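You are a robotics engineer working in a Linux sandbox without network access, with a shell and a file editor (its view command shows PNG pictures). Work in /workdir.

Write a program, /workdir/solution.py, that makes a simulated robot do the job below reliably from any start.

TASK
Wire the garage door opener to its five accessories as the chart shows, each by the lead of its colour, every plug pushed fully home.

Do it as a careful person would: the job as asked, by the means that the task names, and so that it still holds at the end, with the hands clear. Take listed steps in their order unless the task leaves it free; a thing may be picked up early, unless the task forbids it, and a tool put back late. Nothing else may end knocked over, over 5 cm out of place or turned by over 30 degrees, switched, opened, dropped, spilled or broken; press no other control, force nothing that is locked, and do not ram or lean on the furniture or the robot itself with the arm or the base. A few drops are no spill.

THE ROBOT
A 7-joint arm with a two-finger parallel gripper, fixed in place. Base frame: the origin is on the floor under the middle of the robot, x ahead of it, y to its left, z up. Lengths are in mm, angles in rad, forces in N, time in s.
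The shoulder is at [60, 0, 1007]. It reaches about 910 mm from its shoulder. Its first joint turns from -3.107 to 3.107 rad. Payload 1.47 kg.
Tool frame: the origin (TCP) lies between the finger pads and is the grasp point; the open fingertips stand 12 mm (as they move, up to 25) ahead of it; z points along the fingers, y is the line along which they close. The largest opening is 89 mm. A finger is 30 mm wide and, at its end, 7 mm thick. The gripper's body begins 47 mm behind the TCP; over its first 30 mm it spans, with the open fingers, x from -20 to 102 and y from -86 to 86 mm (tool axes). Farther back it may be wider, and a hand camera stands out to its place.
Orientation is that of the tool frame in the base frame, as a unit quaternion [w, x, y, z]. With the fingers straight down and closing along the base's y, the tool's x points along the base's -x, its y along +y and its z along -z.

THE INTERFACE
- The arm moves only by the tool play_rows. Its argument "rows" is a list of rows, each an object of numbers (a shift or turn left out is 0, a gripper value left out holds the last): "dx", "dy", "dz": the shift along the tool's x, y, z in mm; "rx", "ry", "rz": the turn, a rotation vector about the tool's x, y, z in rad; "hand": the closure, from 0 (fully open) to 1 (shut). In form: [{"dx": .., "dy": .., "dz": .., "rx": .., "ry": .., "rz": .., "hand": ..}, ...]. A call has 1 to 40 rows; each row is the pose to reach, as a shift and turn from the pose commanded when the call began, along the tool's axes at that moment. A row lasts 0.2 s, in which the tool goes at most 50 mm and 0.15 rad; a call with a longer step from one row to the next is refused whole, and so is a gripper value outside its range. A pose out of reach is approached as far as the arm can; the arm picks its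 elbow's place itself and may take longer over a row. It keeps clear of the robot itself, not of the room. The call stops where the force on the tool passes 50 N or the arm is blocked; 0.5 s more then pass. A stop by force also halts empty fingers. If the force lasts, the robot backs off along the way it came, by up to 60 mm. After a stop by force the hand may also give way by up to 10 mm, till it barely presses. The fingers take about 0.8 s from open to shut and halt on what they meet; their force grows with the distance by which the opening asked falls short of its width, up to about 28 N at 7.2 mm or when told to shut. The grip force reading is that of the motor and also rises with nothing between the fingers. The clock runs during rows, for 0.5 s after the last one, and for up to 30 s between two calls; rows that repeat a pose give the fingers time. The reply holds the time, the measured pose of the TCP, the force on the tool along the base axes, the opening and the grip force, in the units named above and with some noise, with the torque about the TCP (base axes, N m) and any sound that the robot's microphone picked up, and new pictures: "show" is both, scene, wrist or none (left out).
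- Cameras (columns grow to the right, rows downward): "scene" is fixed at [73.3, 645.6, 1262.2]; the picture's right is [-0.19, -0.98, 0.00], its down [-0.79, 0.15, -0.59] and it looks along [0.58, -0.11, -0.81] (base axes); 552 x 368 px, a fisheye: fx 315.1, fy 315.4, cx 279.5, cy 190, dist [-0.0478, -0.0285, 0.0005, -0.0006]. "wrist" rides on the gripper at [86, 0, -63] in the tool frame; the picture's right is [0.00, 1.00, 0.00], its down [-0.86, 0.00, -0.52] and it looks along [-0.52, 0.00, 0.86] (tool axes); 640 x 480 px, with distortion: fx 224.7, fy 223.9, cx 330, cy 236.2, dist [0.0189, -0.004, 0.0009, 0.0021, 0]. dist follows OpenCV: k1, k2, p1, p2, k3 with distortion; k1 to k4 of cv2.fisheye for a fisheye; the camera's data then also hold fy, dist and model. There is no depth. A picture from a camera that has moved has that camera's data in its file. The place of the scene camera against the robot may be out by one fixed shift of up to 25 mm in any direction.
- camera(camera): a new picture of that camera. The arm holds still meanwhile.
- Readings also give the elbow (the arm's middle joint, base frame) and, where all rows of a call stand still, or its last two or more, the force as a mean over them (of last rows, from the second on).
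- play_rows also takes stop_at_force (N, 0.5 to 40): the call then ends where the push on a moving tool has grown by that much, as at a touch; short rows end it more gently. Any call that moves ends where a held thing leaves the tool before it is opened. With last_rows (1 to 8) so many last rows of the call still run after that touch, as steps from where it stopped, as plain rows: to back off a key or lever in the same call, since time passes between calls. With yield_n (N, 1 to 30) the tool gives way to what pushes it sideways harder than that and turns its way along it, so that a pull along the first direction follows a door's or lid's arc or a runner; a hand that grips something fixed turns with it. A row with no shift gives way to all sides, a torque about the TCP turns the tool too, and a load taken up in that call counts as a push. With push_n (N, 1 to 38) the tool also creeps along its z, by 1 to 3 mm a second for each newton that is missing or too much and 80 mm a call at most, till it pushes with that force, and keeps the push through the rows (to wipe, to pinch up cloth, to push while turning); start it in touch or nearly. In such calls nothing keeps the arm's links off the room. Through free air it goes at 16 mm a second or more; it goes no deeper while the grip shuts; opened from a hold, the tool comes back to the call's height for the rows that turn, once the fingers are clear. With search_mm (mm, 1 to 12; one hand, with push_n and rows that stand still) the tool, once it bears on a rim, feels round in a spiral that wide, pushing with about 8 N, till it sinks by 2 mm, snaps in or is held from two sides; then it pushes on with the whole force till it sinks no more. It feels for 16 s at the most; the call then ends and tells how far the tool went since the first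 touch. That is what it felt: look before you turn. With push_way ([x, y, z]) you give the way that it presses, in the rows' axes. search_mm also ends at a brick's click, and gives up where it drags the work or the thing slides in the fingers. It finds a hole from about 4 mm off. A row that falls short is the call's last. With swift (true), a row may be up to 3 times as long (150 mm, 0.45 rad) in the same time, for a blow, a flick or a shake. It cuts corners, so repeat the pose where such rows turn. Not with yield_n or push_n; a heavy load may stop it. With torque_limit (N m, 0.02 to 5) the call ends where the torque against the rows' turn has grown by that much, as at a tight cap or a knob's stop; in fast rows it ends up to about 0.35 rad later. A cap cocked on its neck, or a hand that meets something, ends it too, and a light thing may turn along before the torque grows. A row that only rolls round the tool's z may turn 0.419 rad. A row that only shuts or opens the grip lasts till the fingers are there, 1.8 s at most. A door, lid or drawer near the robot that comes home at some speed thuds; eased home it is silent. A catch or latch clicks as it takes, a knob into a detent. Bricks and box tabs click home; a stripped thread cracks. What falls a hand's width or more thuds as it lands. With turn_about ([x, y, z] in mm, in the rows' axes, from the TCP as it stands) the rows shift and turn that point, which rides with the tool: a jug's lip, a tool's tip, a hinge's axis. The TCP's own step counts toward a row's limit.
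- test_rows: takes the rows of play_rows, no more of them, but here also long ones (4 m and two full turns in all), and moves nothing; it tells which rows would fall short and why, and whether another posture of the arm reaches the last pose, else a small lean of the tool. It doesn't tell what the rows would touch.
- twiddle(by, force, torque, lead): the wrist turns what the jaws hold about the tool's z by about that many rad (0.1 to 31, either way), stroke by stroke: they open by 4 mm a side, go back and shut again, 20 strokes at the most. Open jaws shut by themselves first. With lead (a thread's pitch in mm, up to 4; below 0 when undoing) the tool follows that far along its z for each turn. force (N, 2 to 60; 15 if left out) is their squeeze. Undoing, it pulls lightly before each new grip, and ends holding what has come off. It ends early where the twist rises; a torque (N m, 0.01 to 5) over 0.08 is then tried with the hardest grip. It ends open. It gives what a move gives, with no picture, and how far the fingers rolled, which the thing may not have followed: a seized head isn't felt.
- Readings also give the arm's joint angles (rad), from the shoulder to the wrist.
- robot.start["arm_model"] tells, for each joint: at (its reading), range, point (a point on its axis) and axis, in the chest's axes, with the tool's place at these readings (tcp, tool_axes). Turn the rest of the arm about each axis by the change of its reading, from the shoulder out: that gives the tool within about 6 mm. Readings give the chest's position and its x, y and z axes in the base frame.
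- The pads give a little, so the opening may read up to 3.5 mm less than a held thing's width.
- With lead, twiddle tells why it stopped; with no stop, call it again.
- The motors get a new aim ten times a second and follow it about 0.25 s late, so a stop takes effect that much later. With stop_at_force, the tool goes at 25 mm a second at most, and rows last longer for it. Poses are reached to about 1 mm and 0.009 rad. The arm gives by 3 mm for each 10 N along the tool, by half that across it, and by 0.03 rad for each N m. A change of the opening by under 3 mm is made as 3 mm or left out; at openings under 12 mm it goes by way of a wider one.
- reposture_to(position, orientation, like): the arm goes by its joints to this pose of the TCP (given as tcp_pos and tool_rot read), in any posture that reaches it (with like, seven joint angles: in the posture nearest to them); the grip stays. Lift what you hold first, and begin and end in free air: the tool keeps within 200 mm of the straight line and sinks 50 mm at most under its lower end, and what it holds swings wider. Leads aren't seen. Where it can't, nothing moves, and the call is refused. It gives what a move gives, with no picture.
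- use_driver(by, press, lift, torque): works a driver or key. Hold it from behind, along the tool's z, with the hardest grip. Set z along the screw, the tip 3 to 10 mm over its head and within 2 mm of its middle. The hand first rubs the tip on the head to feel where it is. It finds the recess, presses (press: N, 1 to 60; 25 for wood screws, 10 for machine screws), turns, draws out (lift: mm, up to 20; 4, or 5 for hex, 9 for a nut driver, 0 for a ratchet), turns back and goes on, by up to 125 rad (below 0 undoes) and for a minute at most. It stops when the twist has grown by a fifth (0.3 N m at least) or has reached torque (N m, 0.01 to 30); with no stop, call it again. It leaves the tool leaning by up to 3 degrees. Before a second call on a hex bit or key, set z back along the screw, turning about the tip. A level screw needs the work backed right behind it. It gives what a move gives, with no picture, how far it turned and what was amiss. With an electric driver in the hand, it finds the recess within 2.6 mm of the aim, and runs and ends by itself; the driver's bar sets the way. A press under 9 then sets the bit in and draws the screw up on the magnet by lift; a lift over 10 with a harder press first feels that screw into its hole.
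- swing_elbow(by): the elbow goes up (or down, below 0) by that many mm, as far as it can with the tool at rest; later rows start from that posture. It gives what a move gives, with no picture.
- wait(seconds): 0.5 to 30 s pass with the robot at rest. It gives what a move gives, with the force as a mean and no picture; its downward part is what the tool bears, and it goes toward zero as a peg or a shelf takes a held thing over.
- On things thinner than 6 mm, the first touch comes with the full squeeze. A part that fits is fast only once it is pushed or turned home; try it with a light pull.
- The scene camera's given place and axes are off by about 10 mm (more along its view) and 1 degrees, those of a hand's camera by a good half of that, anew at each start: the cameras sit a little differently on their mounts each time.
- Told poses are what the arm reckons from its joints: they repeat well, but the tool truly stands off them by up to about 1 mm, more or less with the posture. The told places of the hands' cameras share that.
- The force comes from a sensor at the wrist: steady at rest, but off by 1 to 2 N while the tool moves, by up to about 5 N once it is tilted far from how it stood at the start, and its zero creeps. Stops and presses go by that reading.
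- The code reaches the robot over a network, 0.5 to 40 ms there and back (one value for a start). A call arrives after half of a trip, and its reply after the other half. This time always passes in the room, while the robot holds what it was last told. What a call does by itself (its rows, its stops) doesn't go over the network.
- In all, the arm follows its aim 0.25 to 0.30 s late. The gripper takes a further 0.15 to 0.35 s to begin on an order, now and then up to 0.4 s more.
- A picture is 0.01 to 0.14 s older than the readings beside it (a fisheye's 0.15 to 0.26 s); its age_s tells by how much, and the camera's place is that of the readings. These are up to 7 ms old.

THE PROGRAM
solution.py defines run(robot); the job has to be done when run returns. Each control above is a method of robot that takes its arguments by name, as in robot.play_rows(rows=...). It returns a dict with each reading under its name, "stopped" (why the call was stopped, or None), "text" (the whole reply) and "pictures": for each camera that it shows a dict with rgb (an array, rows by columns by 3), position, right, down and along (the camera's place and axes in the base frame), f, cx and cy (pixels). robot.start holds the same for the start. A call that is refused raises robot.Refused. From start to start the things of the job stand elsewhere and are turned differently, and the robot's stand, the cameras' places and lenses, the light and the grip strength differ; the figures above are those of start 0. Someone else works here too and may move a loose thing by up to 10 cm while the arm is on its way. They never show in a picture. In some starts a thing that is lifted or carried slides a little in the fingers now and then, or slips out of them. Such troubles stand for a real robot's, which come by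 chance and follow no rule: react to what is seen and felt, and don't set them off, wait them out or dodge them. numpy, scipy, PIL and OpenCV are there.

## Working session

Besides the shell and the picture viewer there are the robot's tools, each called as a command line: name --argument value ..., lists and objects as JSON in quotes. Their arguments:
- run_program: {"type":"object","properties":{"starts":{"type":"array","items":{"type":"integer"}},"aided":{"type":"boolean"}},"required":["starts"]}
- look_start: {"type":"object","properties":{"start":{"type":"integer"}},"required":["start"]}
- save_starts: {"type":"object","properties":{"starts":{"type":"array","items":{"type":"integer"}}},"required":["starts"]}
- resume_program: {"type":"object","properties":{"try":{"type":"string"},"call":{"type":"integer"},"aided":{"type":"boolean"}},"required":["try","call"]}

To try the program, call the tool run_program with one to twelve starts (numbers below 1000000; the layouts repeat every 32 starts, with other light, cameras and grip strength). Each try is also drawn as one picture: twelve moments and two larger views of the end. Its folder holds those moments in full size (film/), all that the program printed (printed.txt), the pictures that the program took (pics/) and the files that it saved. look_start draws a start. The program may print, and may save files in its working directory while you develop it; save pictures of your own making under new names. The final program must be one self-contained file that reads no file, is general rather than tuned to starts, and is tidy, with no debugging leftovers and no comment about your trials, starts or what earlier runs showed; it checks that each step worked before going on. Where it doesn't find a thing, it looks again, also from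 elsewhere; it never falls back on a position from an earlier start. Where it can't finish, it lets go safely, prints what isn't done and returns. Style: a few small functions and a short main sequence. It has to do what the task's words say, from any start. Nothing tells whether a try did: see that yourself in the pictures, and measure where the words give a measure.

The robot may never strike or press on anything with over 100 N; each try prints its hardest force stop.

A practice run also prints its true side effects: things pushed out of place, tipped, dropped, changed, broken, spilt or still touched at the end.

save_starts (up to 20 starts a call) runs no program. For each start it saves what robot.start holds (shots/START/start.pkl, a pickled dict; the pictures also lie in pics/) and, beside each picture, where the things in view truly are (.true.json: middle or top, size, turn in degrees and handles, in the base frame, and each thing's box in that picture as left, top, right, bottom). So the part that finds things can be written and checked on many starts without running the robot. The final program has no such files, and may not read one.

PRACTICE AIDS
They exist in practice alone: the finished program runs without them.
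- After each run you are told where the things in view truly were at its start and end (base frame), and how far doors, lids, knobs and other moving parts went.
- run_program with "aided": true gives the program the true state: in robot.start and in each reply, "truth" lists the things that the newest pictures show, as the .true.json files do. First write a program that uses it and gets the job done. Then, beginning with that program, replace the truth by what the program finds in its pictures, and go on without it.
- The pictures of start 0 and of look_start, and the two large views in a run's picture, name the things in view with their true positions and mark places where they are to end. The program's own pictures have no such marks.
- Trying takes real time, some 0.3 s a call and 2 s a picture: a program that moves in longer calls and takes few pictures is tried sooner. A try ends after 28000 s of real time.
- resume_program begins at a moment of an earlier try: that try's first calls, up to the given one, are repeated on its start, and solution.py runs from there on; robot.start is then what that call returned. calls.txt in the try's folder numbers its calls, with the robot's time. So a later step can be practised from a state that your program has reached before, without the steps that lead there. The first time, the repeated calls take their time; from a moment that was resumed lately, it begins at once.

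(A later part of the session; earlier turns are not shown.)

```bash
cd /workdir && cat > dev/base.py <<'E'
import pickle, time
import numpy as np, cv2
from scipy.spatial.transform import Rotation as Rot

def quat_matrix(q):
    return Rot.from_quat([q[1], q[2], q[3], q[0]]).as_matrix()

def down(yaw, tilt=0.0):
    c, s = np.cos(yaw), np.sin(yaw)
    R = np.array([[-c, -s, 0], [-s, c, 0], [0, 0, -1.0]])
    return R @ Rot.from_rotvec([0, -tilt, 0]).as_matrix()

class Arm:
    def __init__(self, robot):
        self.robot = robot; self.log = []
        self.take(robot.start); self.sync()
    def take(self, r):
        self.r = r; self.p = np.array(r['tcp_pos'], float); self.R = quat_matrix(r['tool_rot'])
        if r.get('pictures'): self.log.append(r)
        return r
    def sync(self):
        self.cp, self.cR = self.p.copy(), self.R.copy()
    def go(self, p=None, R=None, hand=None, step=40, turn=0.12, hold=0, **kw):
        p = self.cp if p is None else np.array(p, float); R = self.cR if R is None else R
        d = self.cR.T @ (p - self.cp); w = Rot.from_matrix(self.cR.T @ R).as_rotvec()
        n = int(max(1, np.ceil(np.linalg.norm(d) / step), np.ceil(np.linalg.norm(w) / turn)))
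        rows = [dict(zip(('dx','dy','dz','rx','ry','rz'), map(float, np.r_[d, w] * min(1, (i + 1) / n)))) for i in range(n + hold)]
        if hand is not None:
            for r in rows: r['hand'] = float(hand)
        r = self.take(self.robot.play_rows(rows=rows, **kw))
        if r['stopped']: print('STOP', r['stopped']); self.sync()
        else: self.cp, self.cR = p.copy(), R.copy()
        return r
    def save(self, name='log.pkl'):
        pickle.dump([dict(r) for r in self.log], open(name, 'wb'))
E
cat > dev/e1.py <<'E'
def run(robot):
    a = Arm(robot)
    try:
        print(a.go([400, 200, 1000], down(0), hand=0, hold=2, show='wrist')['text'])
        for y in (520, 400, 250, 150, 50, -50):
            r = a.go([500, y, 850], down(0, 0.3), hold=2, show='wrist')
            print(y, r['t'], a.p - a.cp, Rot.from_matrix(a.cR.T @ a.R).as_rotvec().round(4), r['contact_force'])
        for y in (-50, 50, 150, 250, 400, 520):
            r = a.go([500, y, 800], down(0, 0.15), hold=2, show='both')
            print(y, r['t'], a.p - a.cp, Rot.from_matrix(a.cR.T @ a.R).as_rotvec().round(4), r['contact_force'])
        for h in (0.5,0.6,0.7,0.8,0.9,1.0):
            r = a.go(hand=h, hold=3, show='wrist')
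            print(h, r['gripper_width'], r['gripper_force'])
        print(r['text']); print(r.keys())
    finally:
        a.save()
E
cat dev/base.py dev/e1.py > solution.py
```

```text
(no output)
```

run_program --starts '[0]' --aided true

```text
start 0: the program ran to its end; ended at 34 s after 19 calls; force stops 0; side effects: none; picture: runs/004_start0/film.png
truly, at the start (base frame, mm): yellow lead middle [393.0, 542.0, 743.0]; yellow plug middle [500.0, 525.0, 747.0], turned -85.0 degrees; yellow plug middle [495.0, 577.0, 747.0], turned -85.0 degrees; blue lead middle [404.0, 201.0, 743.0]; blue plug middle [510.0, 215.0, 747.0], turned -96.0 degrees; blue plug middle [504.0, 163.0, 747.0], turned -97.0 degrees; white lead middle [368.0, 283.0, 744.0]; white plug middle [466.0, 327.0, 747.0], turned -51.0 degrees; white plug middle [434.0, 367.0, 747.0], turned -51.0 degrees; red lead middle [361.0, 22.0, 744.0]; red plug middle [427.0, 101.0, 747.0], turned -55.0 degrees; red plug middle [465.0, 60.0, 747.0], turned -56.0 degrees; green lead middle [323.0, -5.0, 743.0]; green plug middle [436.0, -21.0, 748.0], turned -109.0 degrees; green plug middle [404.0, -67.0, 747.0], turned -112.0 degrees
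truly, at the end (base frame, mm): yellow lead middle [393.0, 542.0, 743.0]; yellow plug middle [500.0, 525.0, 747.0], turned -85.0 degrees; yellow plug middle [495.0, 577.0, 747.0], turned -85.0 degrees; blue lead middle [404.0, 201.0, 743.0]; blue plug middle [510.0, 215.0, 747.0], turned -96.0 degrees; blue plug middle [504.0, 163.0, 747.0], turned -97.0 degrees; white lead middle [368.0, 283.0, 744.0]; white plug middle [466.0, 327.0, 747.0], turned -51.0 degrees; white plug middle [434.0, 367.0, 747.0], turned -51.0 degrees; red lead middle [361.0, 22.0, 744.0]; red plug middle [427.0, 101.0, 747.0], turned -55.0 degrees; red plug middle [465.0, 60.0, 747.0], turned -56.0 degrees; green lead middle [323.0, -5.0, 743.0]; green plug middle [436.0, -21.0, 748.0], turned -109.0 degrees; green plug middle [404.0, -67.0, 747.0], turned -112.0 degrees; wiring chart middle [889.0, 623.0, 873.0], turned -85.0 degrees
t: 2.2
tcp_pos: [399.9, 199.9, 1000.0]
tool_rot: [0.0, 0.0, 1.0, 0.001]
contact_force: [0.0, 0.1, 0.1]
mean force: [0.64, -0.07, -0.06]
ft_torque: [-0.02, 0.01, 0.01]
gripper_width: 88.8
gripper_force: 0.1
joint angles: [0.915, -0.291, -0.346, 2.227, -0.105, 1.19, -2.52]
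elbow: [52.1, -40.0, 1302.0]
joints allow a turn about the tool's z of: [5.76, -0.524]
chest position: [0.0, -0.0, 1007.2]
chest axes: [[1.0, 0.0, 0.0], [0.0, 1.0, 0.0], [0.0, 0.0, 1.0]]
520 5.2 [ 0.1 -0.2  0. ] [0.0023 0.0029 0.0017] [0.1, 0.0, 0.0]
400 6.8 [-0.1 -0.3 -0.3] [-0.0003  0.0009 -0.002 ] [0.0, -0.1, -0.2]
250 8.6 [-0.6 -0.5 -0.1] [0.     0.0009 0.    ] [-0.2, 0.1, -0.2]
150 10.2 [ 0.2 -0.7  0.2] [0.     0.0009 0.    ] [-0.1, -0.1, 0.1]
50 11.8 [-0.3  0.2  0.5] [ 0.002   0.0009 -0.0003] [0.0, 0.1, 0.0]
-50 13.5 [ 0.2 -0.4  0. ] [ 0.002   0.0009 -0.0003] [-0.1, 0.1, -0.1]
-50 14.9 [ 0.  -0.5  0.6] [ 0.     -0.0022  0.    ] [-0.1, -0.1, 0.2]
50 16.5 [ 0.1 -0.2  0.2] [ 0.     -0.0042  0.    ] [-0.1, -0.3, 0.1]
150 18.1 [-0.6 -0.4  0.1] [ 0.     -0.0022  0.    ] [-0.1, -0.1, 0.1]
250 19.8 [-0.3 -0.5 -0.2] [ 0.     -0.0022  0.    ] [0.0, -0.3, 0.4]
400 21.6 [ 0.  -0.5  0. ] [ 0.0018 -0.0022 -0.0021] [0.0, -0.3, 0.0]
520 22.6 [  0.4 -80.8   0.3] [-0.0018 -0.0002  0.0021] [0.1, -0.2, 0.1]
0.5 44.0 0.0
0.6 35.2 0.0
0.7 26.0 0.1
0.8 18.4 0.0
0.9 8.4 0.1
1.0 0.0 22.5
t: 33.7
tcp_pos: [500.6, 439.0, 800.2]
tool_rot: [0.076, 0.001, 0.997, 0.0]
contact_force: [-0.2, -0.2, 0.1]
mean force: [-0.08, -0.23, 0.18]
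ft_torque: [0.04, -0.02, 0.01]
gripper_width: 0.0
gripper_force: 22.5
joint angles: [3.058, -1.426, -1.613, 1.58, -1.578, 1.515, -1.642]
elbow: [354.1, 27.9, 1047.1]
joints allow a turn about the tool's z of: [4.712, -1.396]
chest position: [0.0, -0.0, 1007.2]
chest axes: [[1.0, 0.0, 0.0], [0.0, 1.0, 0.0], [0.0, 0.0, 1.0]]
dict_keys(['stopped', 'text', 't', 'tcp_pos', 'tool_rot', 'contact_force', 'mean force', 'ft_torque', 'gripper_width', 'gripper_force', 'joint angles', 'elbow', "joints allow a turn about the tool's z of", 'chest position', 'chest axes', 'truth', 'pictures'])
```

```bash
cd /workdir && ls runs/004_start0 runs/004_start0/pics; cat runs/004_start0/calls.txt | cut -c1-200 | head -30; python3 - <<'E'
import pickle,cv2,numpy as np
L=pickle.load(open('runs/004_start0/log.pkl','rb'))
for i,r in enumerate(L): print(i,r['tcp_pos'],r['joint angles'],r['elbow'])
ims=[L[i]['pictures']['wrist']['rgb'][:,:,::-1] for i in (2,4,6,8,10,11)]
cv2.imwrite('view/a.png',np.vstack([np.hstack(ims[:3]),np.hstack(ims[3:])]))
E
```

```text
runs/004_start0:
calls.txt
film
film.png
log.pkl
pics
printed.txt
solution.py

runs/004_start0/pics:
000_scene.json
000_scene.png
000_wrist.json
000_wrist.png
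001_wrist.json
001_wrist.png
002_wrist.json
002_wrist.png
004_wrist.json
004_wrist.png
005_wrist.json
005_wrist.png
006_wrist.json
006_wrist.png
008_wrist.json
008_wrist.png
009_wrist.json
009_wrist.png
010_scene.json
010_scene.png
010_wrist.json
010_wrist.png
011_scene.json
011_scene.png
011_wrist.json
011_wrist.png
012_scene.json
012_scene.png
012_wrist.json
012_wrist.png
013_scene.json
013_scene.png
013_wrist.json
013_wrist.png
014_scene.json
014_scene.png
014_wrist.json
014_wrist.png
015_scene.json
015_scene.png
015_wrist.json
015_wrist.png
016_wrist.json
016_wrist.png
017_wrist.json
017_wrist.png
018_wrist.json
018_wrist.png
020_wrist.json
020_wrist.png
021_wrist.json
021_wrist.png
022_wrist.json
022_wrist.png
1 2.2 s play_rows
2 5.2 s play_rows
3 6.8 s play_rows
4 8.6 s play_rows
5 10.2 s play_rows
6 11.8 s play_rows
7 13.5 s play_rows
8 14.9 s play_rows
9 16.5 s play_rows
10 18.1 s play_rows
11 19.8 s play_rows
12 21.6 s play_rows
13 22.6 s play_rows
14 24.6 s play_rows
15 26.4 s play_rows
16 28.2 s play_rows
17 30.1 s play_rows
18 31.9 s play_rows
19 33.7 s play_rows
0 [214.9, 296.7, 1110.8] [1.077, -0.471, 0.009, 2.077, 0.005, 1.536, -2.056] [19.0, -76.1, 1291.9]
1 [399.9, 199.9, 1000.0] [0.915, -0.291, -0.346, 2.227, -0.105, 1.19, -2.52] [52.1, -40.0, 1302.0]
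2 [500.1, 519.8, 850.0] [1.089, 0.728, -0.216, 1.421, -0.131, 0.834, -2.121] [177.9, 200.9, 1191.9]
3 [499.9, 399.7, 849.7] [1.045, 0.435, -0.279, 1.911, -0.171, 0.607, -2.21] [157.0, 138.9, 1251.1]
4 [499.4, 249.5, 849.9] [0.88, 0.162, -0.333, 2.313, -0.248, 0.433, -2.372] [135.2, 62.9, 1288.1]
5 [500.2, 149.3, 850.2] [0.738, 0.031, -0.398, 2.484, -0.251, 0.358, -2.578] [116.0, 24.0, 1298.0]
6 [499.7, 50.2, 850.5] [0.611, -0.051, -0.504, 2.58, -0.18, 0.314, -2.876] [100.1, -3.2, 1302.1]
7 [500.2, -50.4, 850.0] [1.166, -0.15, -1.33, 2.573, -0.298, 0.323, -3.056] [93.9, -49.0, 1299.1]
8 [500.0, -50.5, 800.6] [1.885, -0.316, -2.059, 2.45, -0.59, 0.454, -2.836] [138.9, -94.1, 1278.0]
9 [500.1, 49.8, 800.2] [2.149, -0.304, -2.084, 2.447, -0.63, 0.464, -2.56] [159.9, -69.1, 1279.0]
10 [499.4, 149.6, 800.1] [2.47, -0.37, -2.159, 2.351, -0.717, 0.539, -2.271] [190.9, -48.9, 1269.9]
11 [499.7, 249.5, 799.8] [2.787, -0.499, -2.234, 2.173, -0.799, 0.66, -2.032] [232.1, -20.1, 1249.0]
12 [500.0, 399.5, 800.0] [3.06, -0.923, -2.063, 1.744, -1.096, 1.045, -1.735] [311.9, 26.2, 1164.0]
13 [500.4, 439.2, 800.3] [3.058, -1.428, -1.611, 1.58, -1.578, 1.517, -1.644] [354.1, 27.9, 1047.1]
14 [500.6, 439.0, 800.1] [3.058, -1.426, -1.613, 1.58, -1.578, 1.515, -1.642] [354.1, 27.9, 1047.1]
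15 [500.6, 439.0, 800.2] [3.058, -1.426, -1.613, 1.58, -1.578, 1.515, -1.642] [354.1, 27.9, 1047.1]
16 [500.6, 439.0, 800.2] [3.058, -1.426, -1.613, 1.58, -1.578, 1.515, -1.642] [354.1, 27.9, 1047.1]
17 [500.6, 439.0, 800.2] [3.058, -1.426, -1.613, 1.58, -1.578, 1.515, -1.642] [354.1, 27.9, 1047.1]
18 [500.6, 439.0, 800.2] [3.058, -1.426, -1.614, 1.58, -1.578, 1.515, -1.642] [354.1, 27.9, 1047.1]
19 [500.6, 439.0, 800.2] [3.058, -1.426, -1.613, 1.58, -1.578, 1.515, -1.642] [354.1, 27.9, 1047.1]
```

View /workdir/view/a.png

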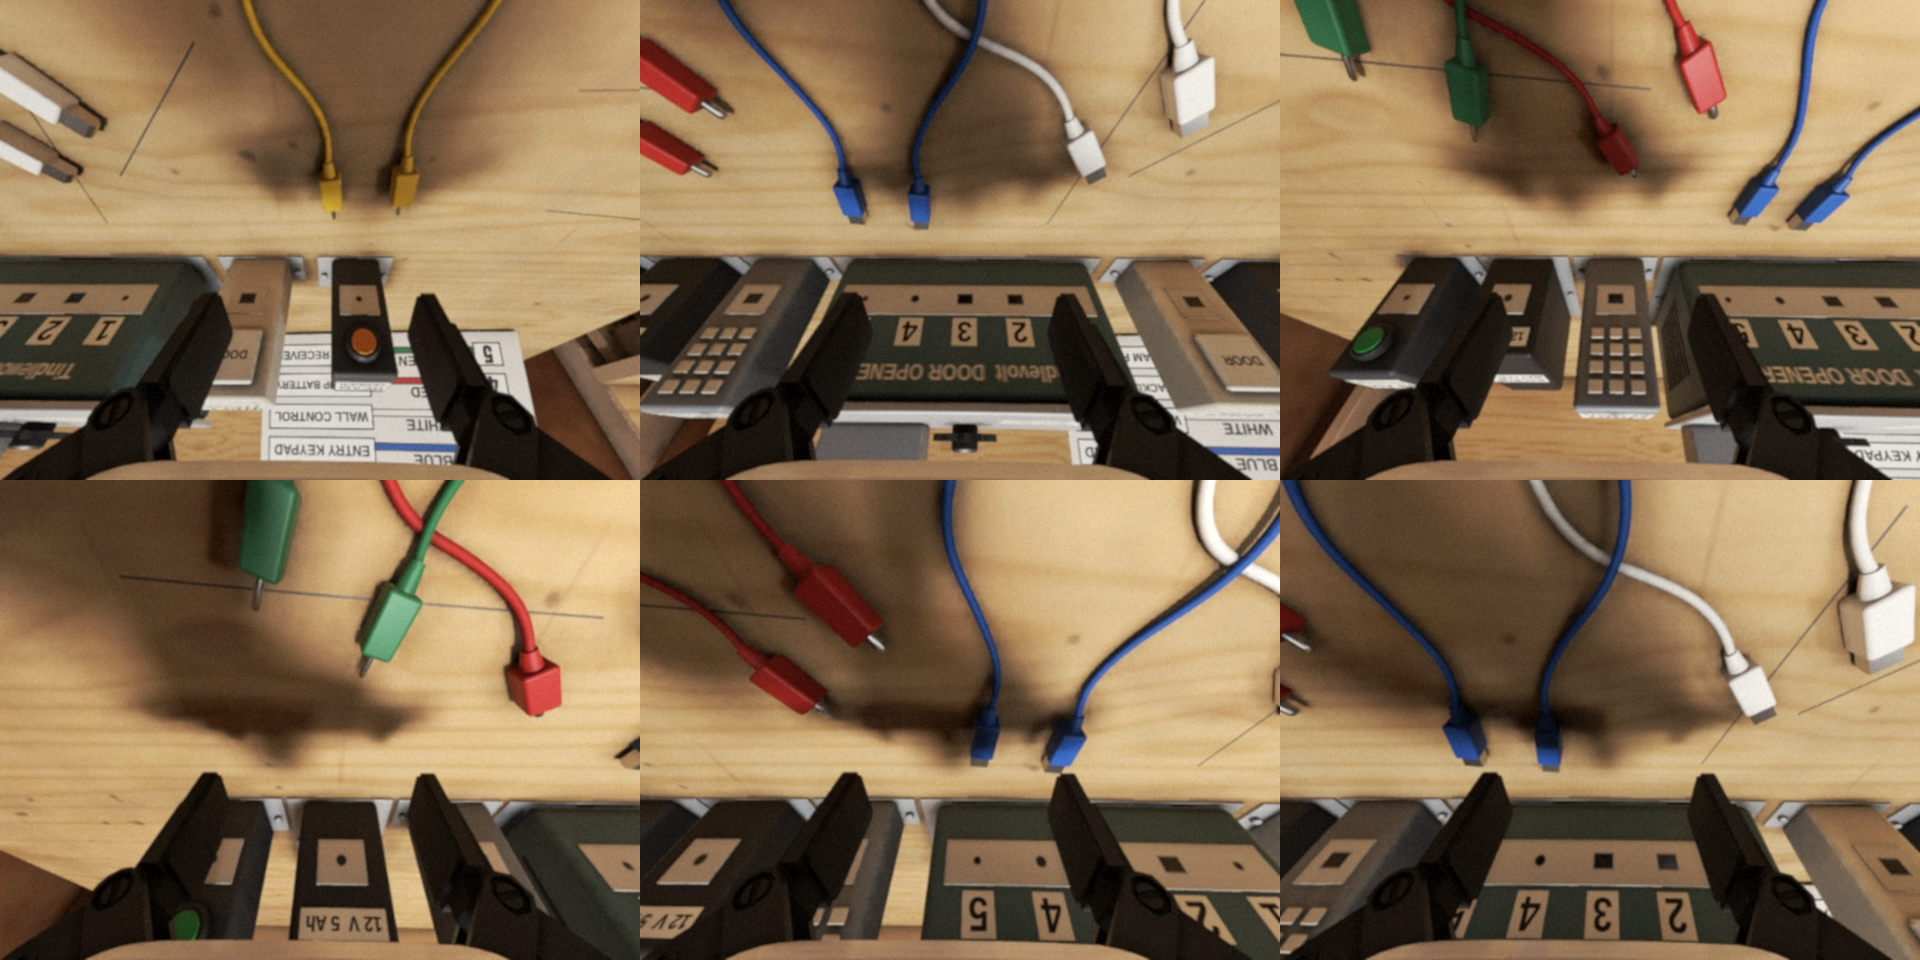

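```bash
cd /workdir && python3 - <<'E'
import pickle,cv2,numpy as np
L=pickle.load(open('runs/004_start0/log.pkl','rb'))
def crop(i,x,y,w=160,h=120,s=3,cam='wrist'):
    im=L[i]['pictures'][cam]['rgb'][::-1,::-1,::-1]
    H,W=im.shape[:2]; x=W-x;y=H-y
    x=int(np.clip(x-w/2,0,W-w));y=int(np.clip(y-h/2,0,H-h))
    return cv2.resize(im[y:y+h,x:x+w],None,fx=s,fy=s,interpolation=cv2.INTER_CUBIC)
a=[crop(11,345,375),crop(11,590,130),crop(8,300,100),crop(10,200,140),crop(12,330,370),crop(12,60,150)]
cv2.imwrite('view/a.png',np.vstack([np.hstack(a[:3]),np.hstack(a[3:])]))
ims=[L[i]['pictures']['wrist']['rgb'][:,:,::-1] for i in (14,17)]
cv2.imwrite('view/b.png',np.hstack(ims))
print(L[13]['truth'][:3] if isinstance(L[13]['truth'],list) else L[13]['truth'])
E
```

```text
[{'name': 'yellow lead', 'centre': [393.0, 542.0, 743.0], 'corners': [[471.0, 575.0, 747.0], [355.0, 585.0, 742.0], [333.0, 517.0, 742.0], [476.0, 523.0, 747.0]], 'top_z': 747.0}, {'name': 'yellow plug', 'centre': [500.0, 525.0, 747.0], 'size': [15.0, 15.0, 52.0], 'yaw': -85.0, 'tilt': 90, 'foot_top_z': [740.0, 755.0]}, {'name': 'yellow plug', 'centre': [495.0, 577.0, 747.0], 'size': [15.0, 15.0, 52.0], 'yaw': -85.0, 'tilt': 90, 'foot_top_z': [740.0, 755.0]}]
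```

View /workdir/view/a.png

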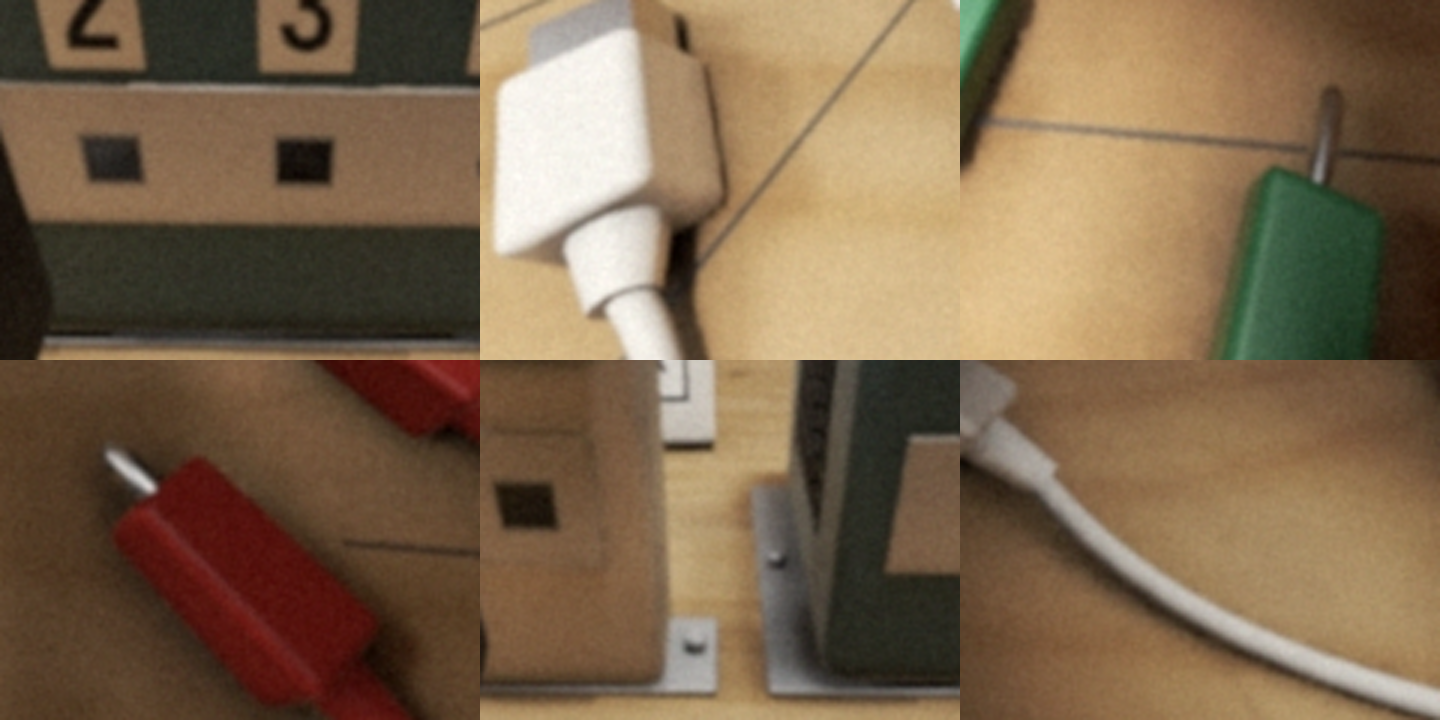

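View /workdir/view/b.png

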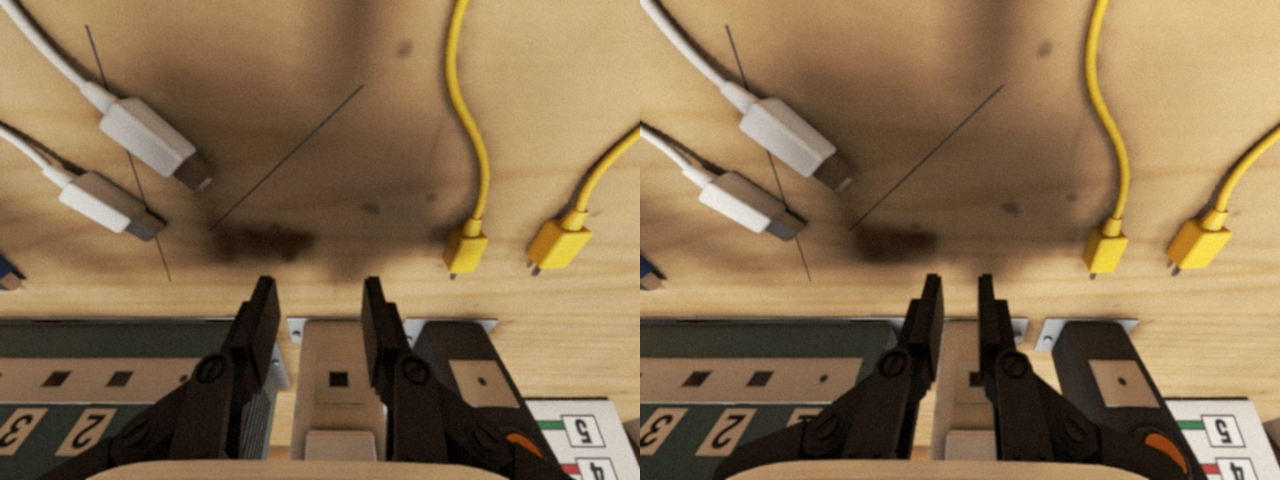

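```bash
cd /workdir && python3 - <<'E'
import pickle,numpy as np,sys
sys.path.insert(0,'dev')
from base import *
for s in (0,1,2,3,4,5,6,9,22,31):
    d=pickle.load(open(f'shots/{s}/start.pkl','rb'))
    p=d['pictures']['wrist']; m=d['arm_model']
    R=np.array(m['tool_axes']).T
    C=np.array([p['right'],p['down'],p['along']]).T
    print(s,p['f'],p['fy'],p['cx'],p['cy'],p['dist'],(R.T@(p['position']-np.array(d['tcp_pos']))).round(1),(R.T@C).round(3).ravel(), d['joint angles'])
E
cat > dev/cam.py <<'E'
class View:
    def __init__(s, r, cam='wrist'):
        p = r['pictures'][cam]
        s.rgb = p['rgb']; s.p0 = np.array(p['position'], float)
        s.R0 = Rot.from_matrix(np.array([p['right'], p['down'], p['along']]).T).as_matrix()
        s.K = np.array([[p['f'], 0, p['cx']], [0, p['fy'], p['cy']], [0, 0, 1.0]]); s.dist = np.array(p['dist'], float)
        s.fix(np.zeros(6))
    def fix(s, x):
        s.p = s.p0 + s.R0 @ x[:3]; s.R = s.R0 @ Rot.from_rotvec(x[3:]).as_matrix()
    def norm(s, uv):
        return cv2.undistortPoints(np.asarray(uv, float).reshape(-1, 1, 2), s.K, s.dist).reshape(-1, 2)
    def rays(s, uv):
        n = s.norm(uv); d = np.c_[n, np.ones(len(n))] @ s.R.T
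        return d / np.linalg.norm(d, axis=1, keepdims=True)
    def proj(s, P):
        P = np.asarray(P, float); c = (P - s.p) @ s.R
        z = np.maximum(c[..., 2], 1e-3); x, y = c[..., 0] / z, c[..., 1] / z
        k1, k2, p1, p2, k3 = s.dist; r2 = np.minimum(x * x + y * y, 5.0); g = 1 + r2 * (k1 + r2 * (k2 + r2 * k3))
        u = x * g + 2 * p1 * x * y + p2 * (r2 + 2 * x * x); v = y * g + p1 * (r2 + 2 * y * y) + 2 * p2 * x * y
        return np.stack([u * s.K[0, 0] + s.K[0, 2], v * s.K[1, 1] + s.K[1, 2]], -1)
    def ortho(s, o, a, b, w, h, res=0.5):
        i, j = np.meshgrid(np.arange(int(w / res)) * res, np.arange(int(h / res)) * res)
        uv = s.proj(np.asarray(o) + i[..., None] * np.asarray(a) + j[..., None] * np.asarray(b)).astype(np.float32)
        return cv2.remap(s.rgb, uv[..., 0], uv[..., 1], cv2.INTER_CUBIC)
E
cat > dev/ba1.py <<'E'
exec(open('dev/base.py').read()); exec(open('dev/cam.py').read())
from scipy.optimize import least_squares
import sys
L=pickle.load(open('runs/004_start0/log.pkl','rb'))
V=[View(r) for r in L[:14]]
sift=cv2.SIFT_create(1500,contrastThreshold=0.015)
F=[]
for v in V:
    g=cv2.cvtColor(v.rgb,cv2.COLOR_RGB2GRAY)
    k,d=sift.detectAndCompute(g,None); F.append((np.array([q.pt for q in k]),d))
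M=[]
bf=cv2.BFMatcher()
def tri(a,b,ua,ub):
    da,db=a.rays(ua),b.rays(ub); w=b.p-a.p
    n=np.cross(da,db); nn=(n*n).sum(1)
    ta=(np.cross(w,db)*n).sum(1)/nn; tb=(np.cross(w,da)*n).sum(1)/nn
    A=a.p+ta[:,None]*da;B=b.p+tb[:,None]*db
    gap=(n@w)/np.sqrt(nn)
    return (A+B)/2,gap,ta,tb
for i in range(len(V)):
    for j in range(i+1,len(V)):
        m=[x for x,y in bf.knnMatch(F[i][1],F[j][1],k=2) if x.distance<0.75*y.distance]
        if len(m)<5: continue
        ua=F[i][0][[x.queryIdx for x in m]];ub=F[j][0][[x.trainIdx for x in m]]
        P,gap,ta,tb=tri(V[i],V[j],ua,ub)
        ok=(ta>80)&(tb>80)&(abs(gap)<0.03*ta)&(np.linalg.norm(ua-ub,axis=1)>5)&(ta<900)&(P[:,2]>700)
        if ok.sum()>4: M.append((i,j,ua[ok],ub[ok])); print(i,j,ok.sum(),end='; ')
def res(x):
    for v in V: v.fix(x)
    o=[]
    for i,j,ua,ub in M:
        P,gap,ta,tb=tri(V[i],V[j],ua,ub); o.append(gap/(ta+tb)*2*225)
    return np.r_[np.concatenate(o),x[:3]/5,x[3:]/0.01]
r=least_squares(res,np.zeros(6),loss='cauchy',f_scale=0.5,x_scale=[1,1,1,.002,.002,.002])
print('\n',r.x,np.median(abs(r.fun)),np.median(abs(res(np.zeros(6)))),np.sqrt(np.diag(np.linalg.inv(r.jac.T@r.jac)))*0.5)
res(r.x)
Z=np.concatenate([tri(V[i],V[j],ua,ub)[0] for i,j,ua,ub in M])
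t=Z[(abs(Z[:,2]-740)<8)&(Z[:,0]<570)];print(len(t),np.median(t[:,2]),np.percentile(t[:,2],[25,75]))
f=Z[(Z[:,2]>760)&(Z[:,2]<830)&(Z[:,0]>560)&(Z[:,0]<650)];print(len(f),np.percentile(f[:,0],[10,25,50,75,90]))
np.save('dev/x0.npy',r.x)
E
python3 dev/ba1.py
```

```text
0 224.7 223.9 330.0 236.2 [ 0.0189 -0.004   0.0009  0.0021  0.    ] [ 85.8   1.  -62.8] [ 0.    -0.857 -0.516  1.     0.    -0.    -0.    -0.516  0.857] [1.077, -0.471, 0.009, 2.077, 0.005, 1.536, -2.056]
1 224.7 223.9 330.0 236.2 [ 0.0189 -0.004   0.0009  0.0021  0.    ] [ 87.2   0.8 -62.5] [ 0.001 -0.856 -0.517  1.     0.     0.     0.    -0.517  0.856] [1.545, 0.182, 0.003, 1.475, -0.002, 1.487, -1.595]
2 224.7 223.9 330.0 236.2 [ 0.0189 -0.004   0.0009  0.0021  0.    ] [ 85.1   0.7 -62.6] [ 0.    -0.856 -0.518  1.     0.     0.     0.    -0.518  0.856] [1.304, -0.065, 0.024, 1.555, 0.002, 1.651, -1.813]
3 224.7 223.9 330.0 236.2 [ 0.0189 -0.004   0.0009  0.0021  0.    ] [ 86.7  -0.9 -62.8] [-0.001 -0.856 -0.518  1.    -0.    -0.     0.    -0.518  0.856] [1.424, -0.681, -0.693, 1.901, -0.422, 1.78, -2.382]
4 224.7 223.9 330.0 236.2 [ 0.0189 -0.004   0.0009  0.0021  0.    ] [ 86.   -1.6 -62.5] [-0.    -0.856 -0.517  1.    -0.     0.    -0.001 -0.517  0.856] [1.246, 0.066, 0.017, 1.428, -0.002, 1.648, -1.878]
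5 224.7 223.9 330.0 236.2 [ 0.0189 -0.004   0.0009  0.0021  0.    ] [ 85.8   0.1 -62.7] [-0.002 -0.856 -0.516  1.    -0.001 -0.001  0.    -0.516  0.856] [1.379, -0.209, 0.03, 1.667, 0.005, 1.684, -1.733]
6 224.7 223.9 330.0 236.2 [ 0.0189 -0.004   0.0009  0.0021  0.    ] [ 85.5  -1.3 -62.2] [ 0.    -0.856 -0.517  1.    -0.     0.001 -0.001 -0.517  0.856] [0.899, -0.157, 0.0, 1.712, 0.0, 1.587, -2.241]
9 224.7 223.9 330.0 236.2 [ 0.0189 -0.004   0.0009  0.0021  0.    ] [ 86.    0.9 -62.3] [ 0.    -0.856 -0.517  1.     0.001 -0.     0.001 -0.517  0.856] [0.291, 0.054, 0.251, 1.461, -0.014, 1.628, -2.601]
22 224.7 223.9 330.0 236.2 [ 0.0189 -0.004   0.0009  0.0021  0.    ] [ 87.3   0.6 -62.5] [ 0.    -0.856 -0.517  1.    -0.     0.001 -0.001 -0.517  0.856] [0.499, -0.04, 0.017, 1.665, 0.0, 1.517, -2.623]
31 224.7 223.9 330.0 236.2 [ 0.0189 -0.004   0.0009  0.0021  0.    ] [ 85.2  -1.  -62.4] [ 0.002 -0.857 -0.516  1.     0.002  0.     0.001 -0.516  0.857] [1.754, -0.202, 0.01, 1.806, 0.002, 1.539, -1.377]
0 1 62; 0 2 16; 0 3 16; 0 5 5; 0 6 6; 1 2 11; 1 3 25; 1 4 32; 1 5 25; 1 6 10; 1 10 7; 1 12 8; 1 13 9; 2 3 122; 2 4 30; 2 5 16; 2 6 15; 2 7 5; 2 12 11; 2 13 28; 3 4 26; 3 5 27; 3 6 29; 3 11 7; 3 12 88; 3 13 52; 4 5 64; 4 6 13; 4 7 9; 4 10 7; 4 11 86; 5 6 59; 5 7 19; 5 8 5; 5 9 16; 5 10 73; 5 11 7; 5 12 8; 6 7 36; 6 8 14; 6 9 89; 6 10 8; 7 8 87; 7 9 7; 8 9 10; 8 10 7; 8 12 5; 9 10 19; 9 11 13; 9 12 8; 9 13 5; 10 11 13; 10 12 11; 10 13 5; 11 12 16; 11 13 5; 12 13 31; 
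 [-0.33737988 -2.30197072 -3.74585756  0.00924858 -0.00748246 -0.00454543] 0.26297142763077014 0.7538455296158367 [2.56136951e+00 6.03513471e-01 3.76664194e-01 6.37885653e-04
 4.32368585e-04 2.90095647e-04]
169 742.1212541501534 [740.33925302 744.3202006 ]
293 [578.57017272 581.98807839 583.16635991 585.22370123 590.6488158 ]
```

```bash
cd /workdir && cat > dev/t.py <<'E'
exec(open('dev/base.py').read()); exec(open('dev/cam.py').read())
L=pickle.load(open('runs/004_start0/log.pkl','rb'))
V=[View(r) for r in L[:14]]
x=np.load('dev/x0.npy')
for v,r in zip(V,L):
    v.fix(x); R=quat_matrix(r['tool_rot']); print((R.T@(v.p0-r['tcp_pos'])).round(1),end=' ')
ims=[V[i].ortho([582,600,870],[0,-1,0],[0,0,-1],780,140,0.5) for i in (1,2,3,4,6,7)]
cv2.imwrite('view/a.png',np.vstack(ims)[:,:,::-1])
E
python3 dev/t.py
```

```text
[ 85.8   1.1 -62.8] [ 85.7   1.  -62.6] [ 85.8   1.  -62.7] [ 85.6   1.  -62.7] [ 85.7   1.4 -62.4] [ 85.7   1.1 -62.5] [ 86.1   0.8 -62.5] [ 85.9   0.8 -62.9] [ 86.3   1.  -62.7] [ 85.9   0.8 -62.8] [ 85.7   1.  -62.4] [ 85.9   1.  -62.6] [ 86.    0.9 -62.5] [ 86.1   0.7 -62.7] 
```

View /workdir/view/a.png

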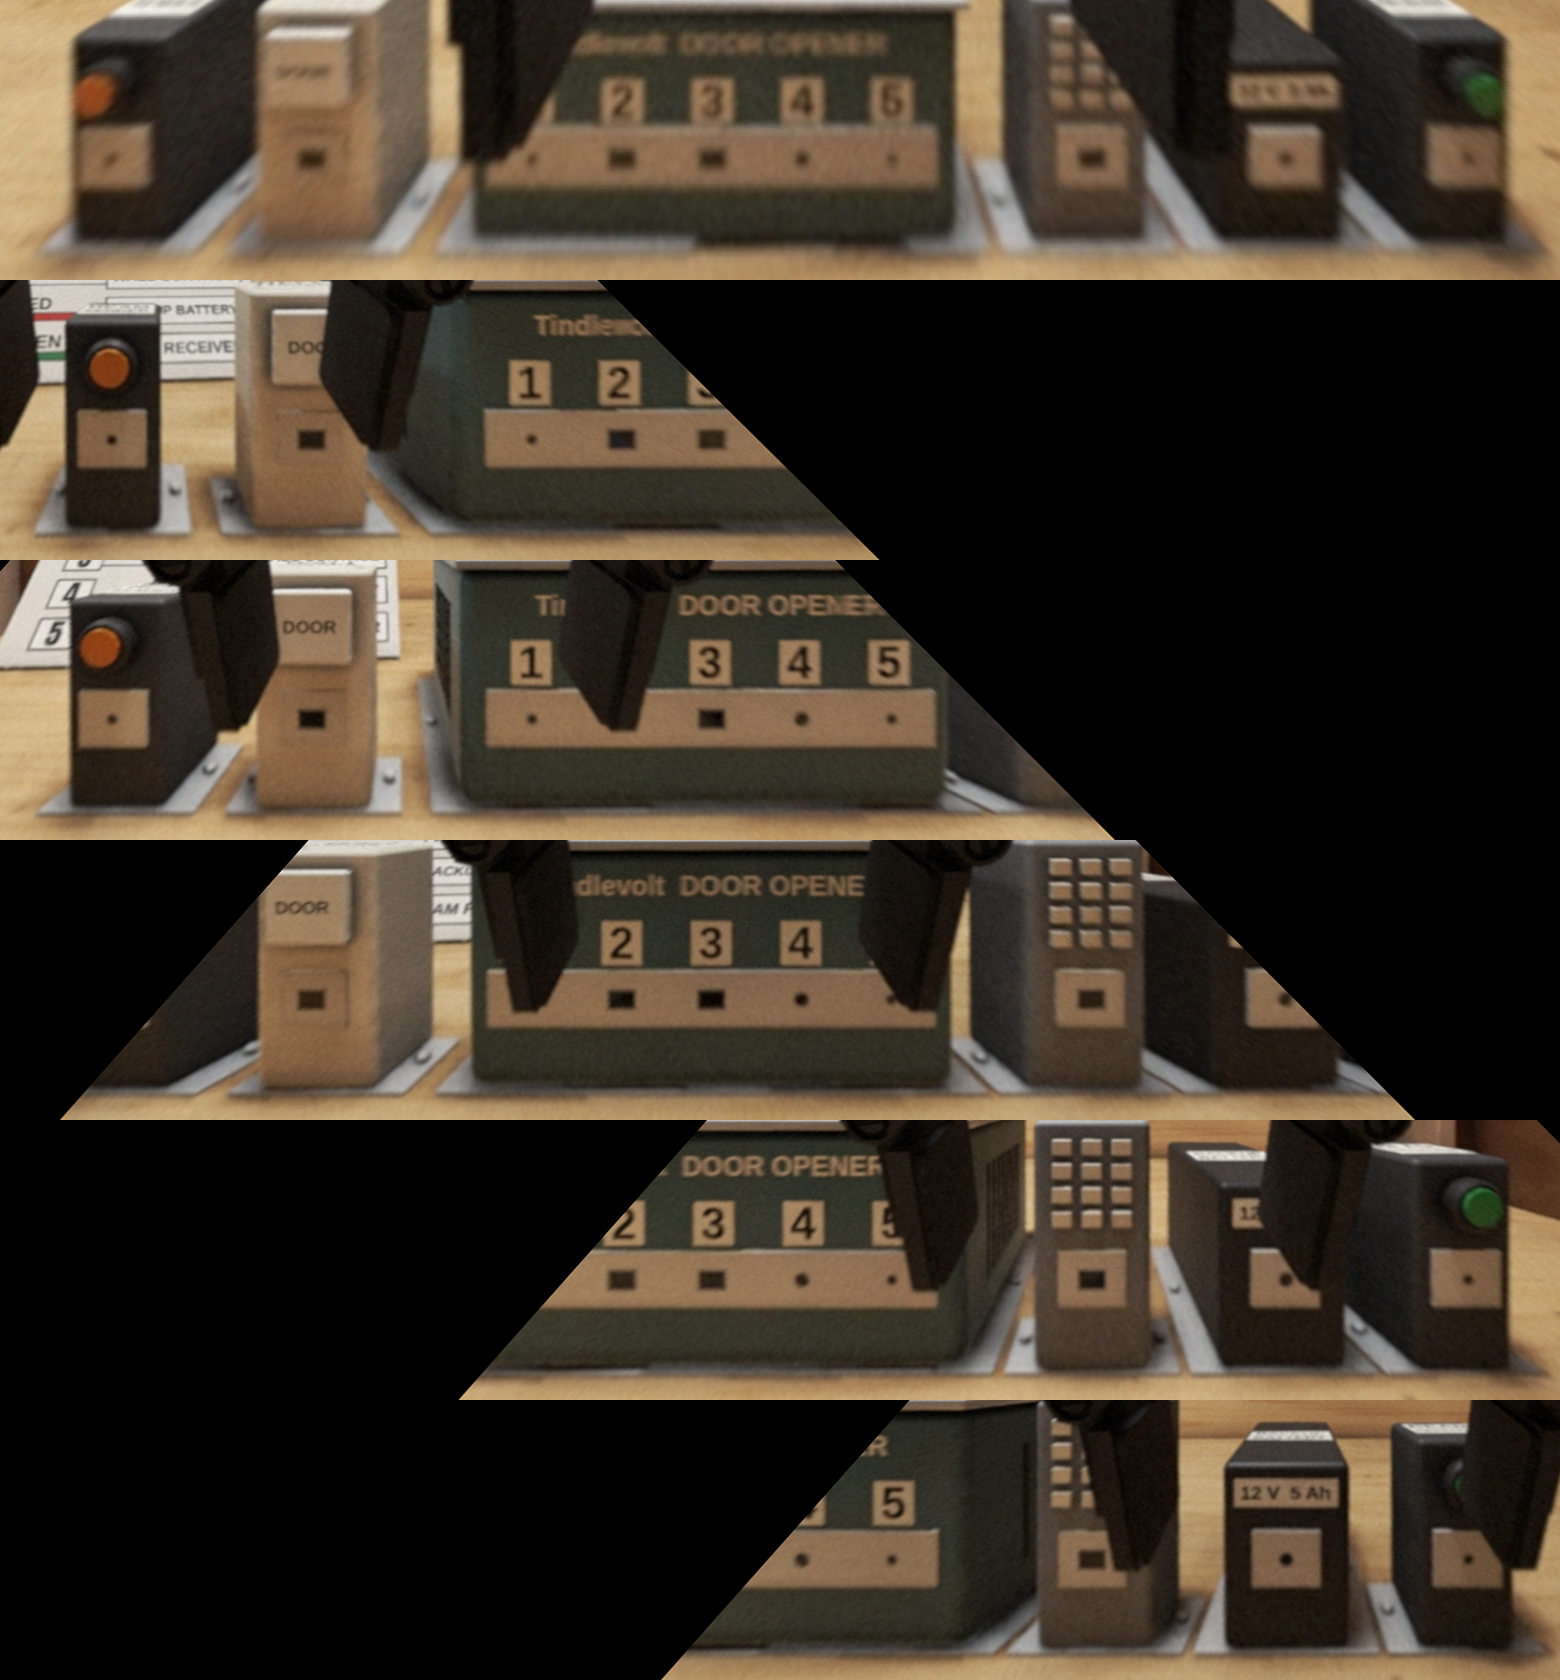

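```bash
cd /workdir && cat > dev/t.py <<'E'
exec(open('dev/base.py').read()); exec(open('dev/cam.py').read())
L=pickle.load(open('runs/004_start0/log.pkl','rb'))
V=[View(r) for r in L[:14]]
x=np.load('dev/x0.npy')
for v in V: v.fix(x)
rows=[]
for i,c,yaw in ((8,(436,-21),-109),(10,(427,101),-55),(12,(434,367),-51),(13,(466,327),-51),(9,(465,60),-56)):
    a=np.radians(yaw+90); d=np.array([np.cos(a),np.sin(a),0]); n=np.array([np.sin(a),-np.cos(a),0])
    ims=[]
    for z in (755,747.5):
        im=V[i].ortho(np.r_[c,z]-35*d-15*n,d,n,70,30,0.1)
        for k in range(-30,31,5): cv2.line(im,(350+k*10,0),(350+k*10,15 if k%10 else 30),(0,0,0),1)
        for k in range(-10,11,5): cv2.line(im,(0,150+k*10),(15,150+k*10),(0,0,0),1)
        ims.append(im)
    rows.append(np.hstack(ims))
cv2.imwrite('view/a.png',np.vstack(rows)[:,:,::-1])
E
python3 dev/t.py
```

```text
(no output)
```

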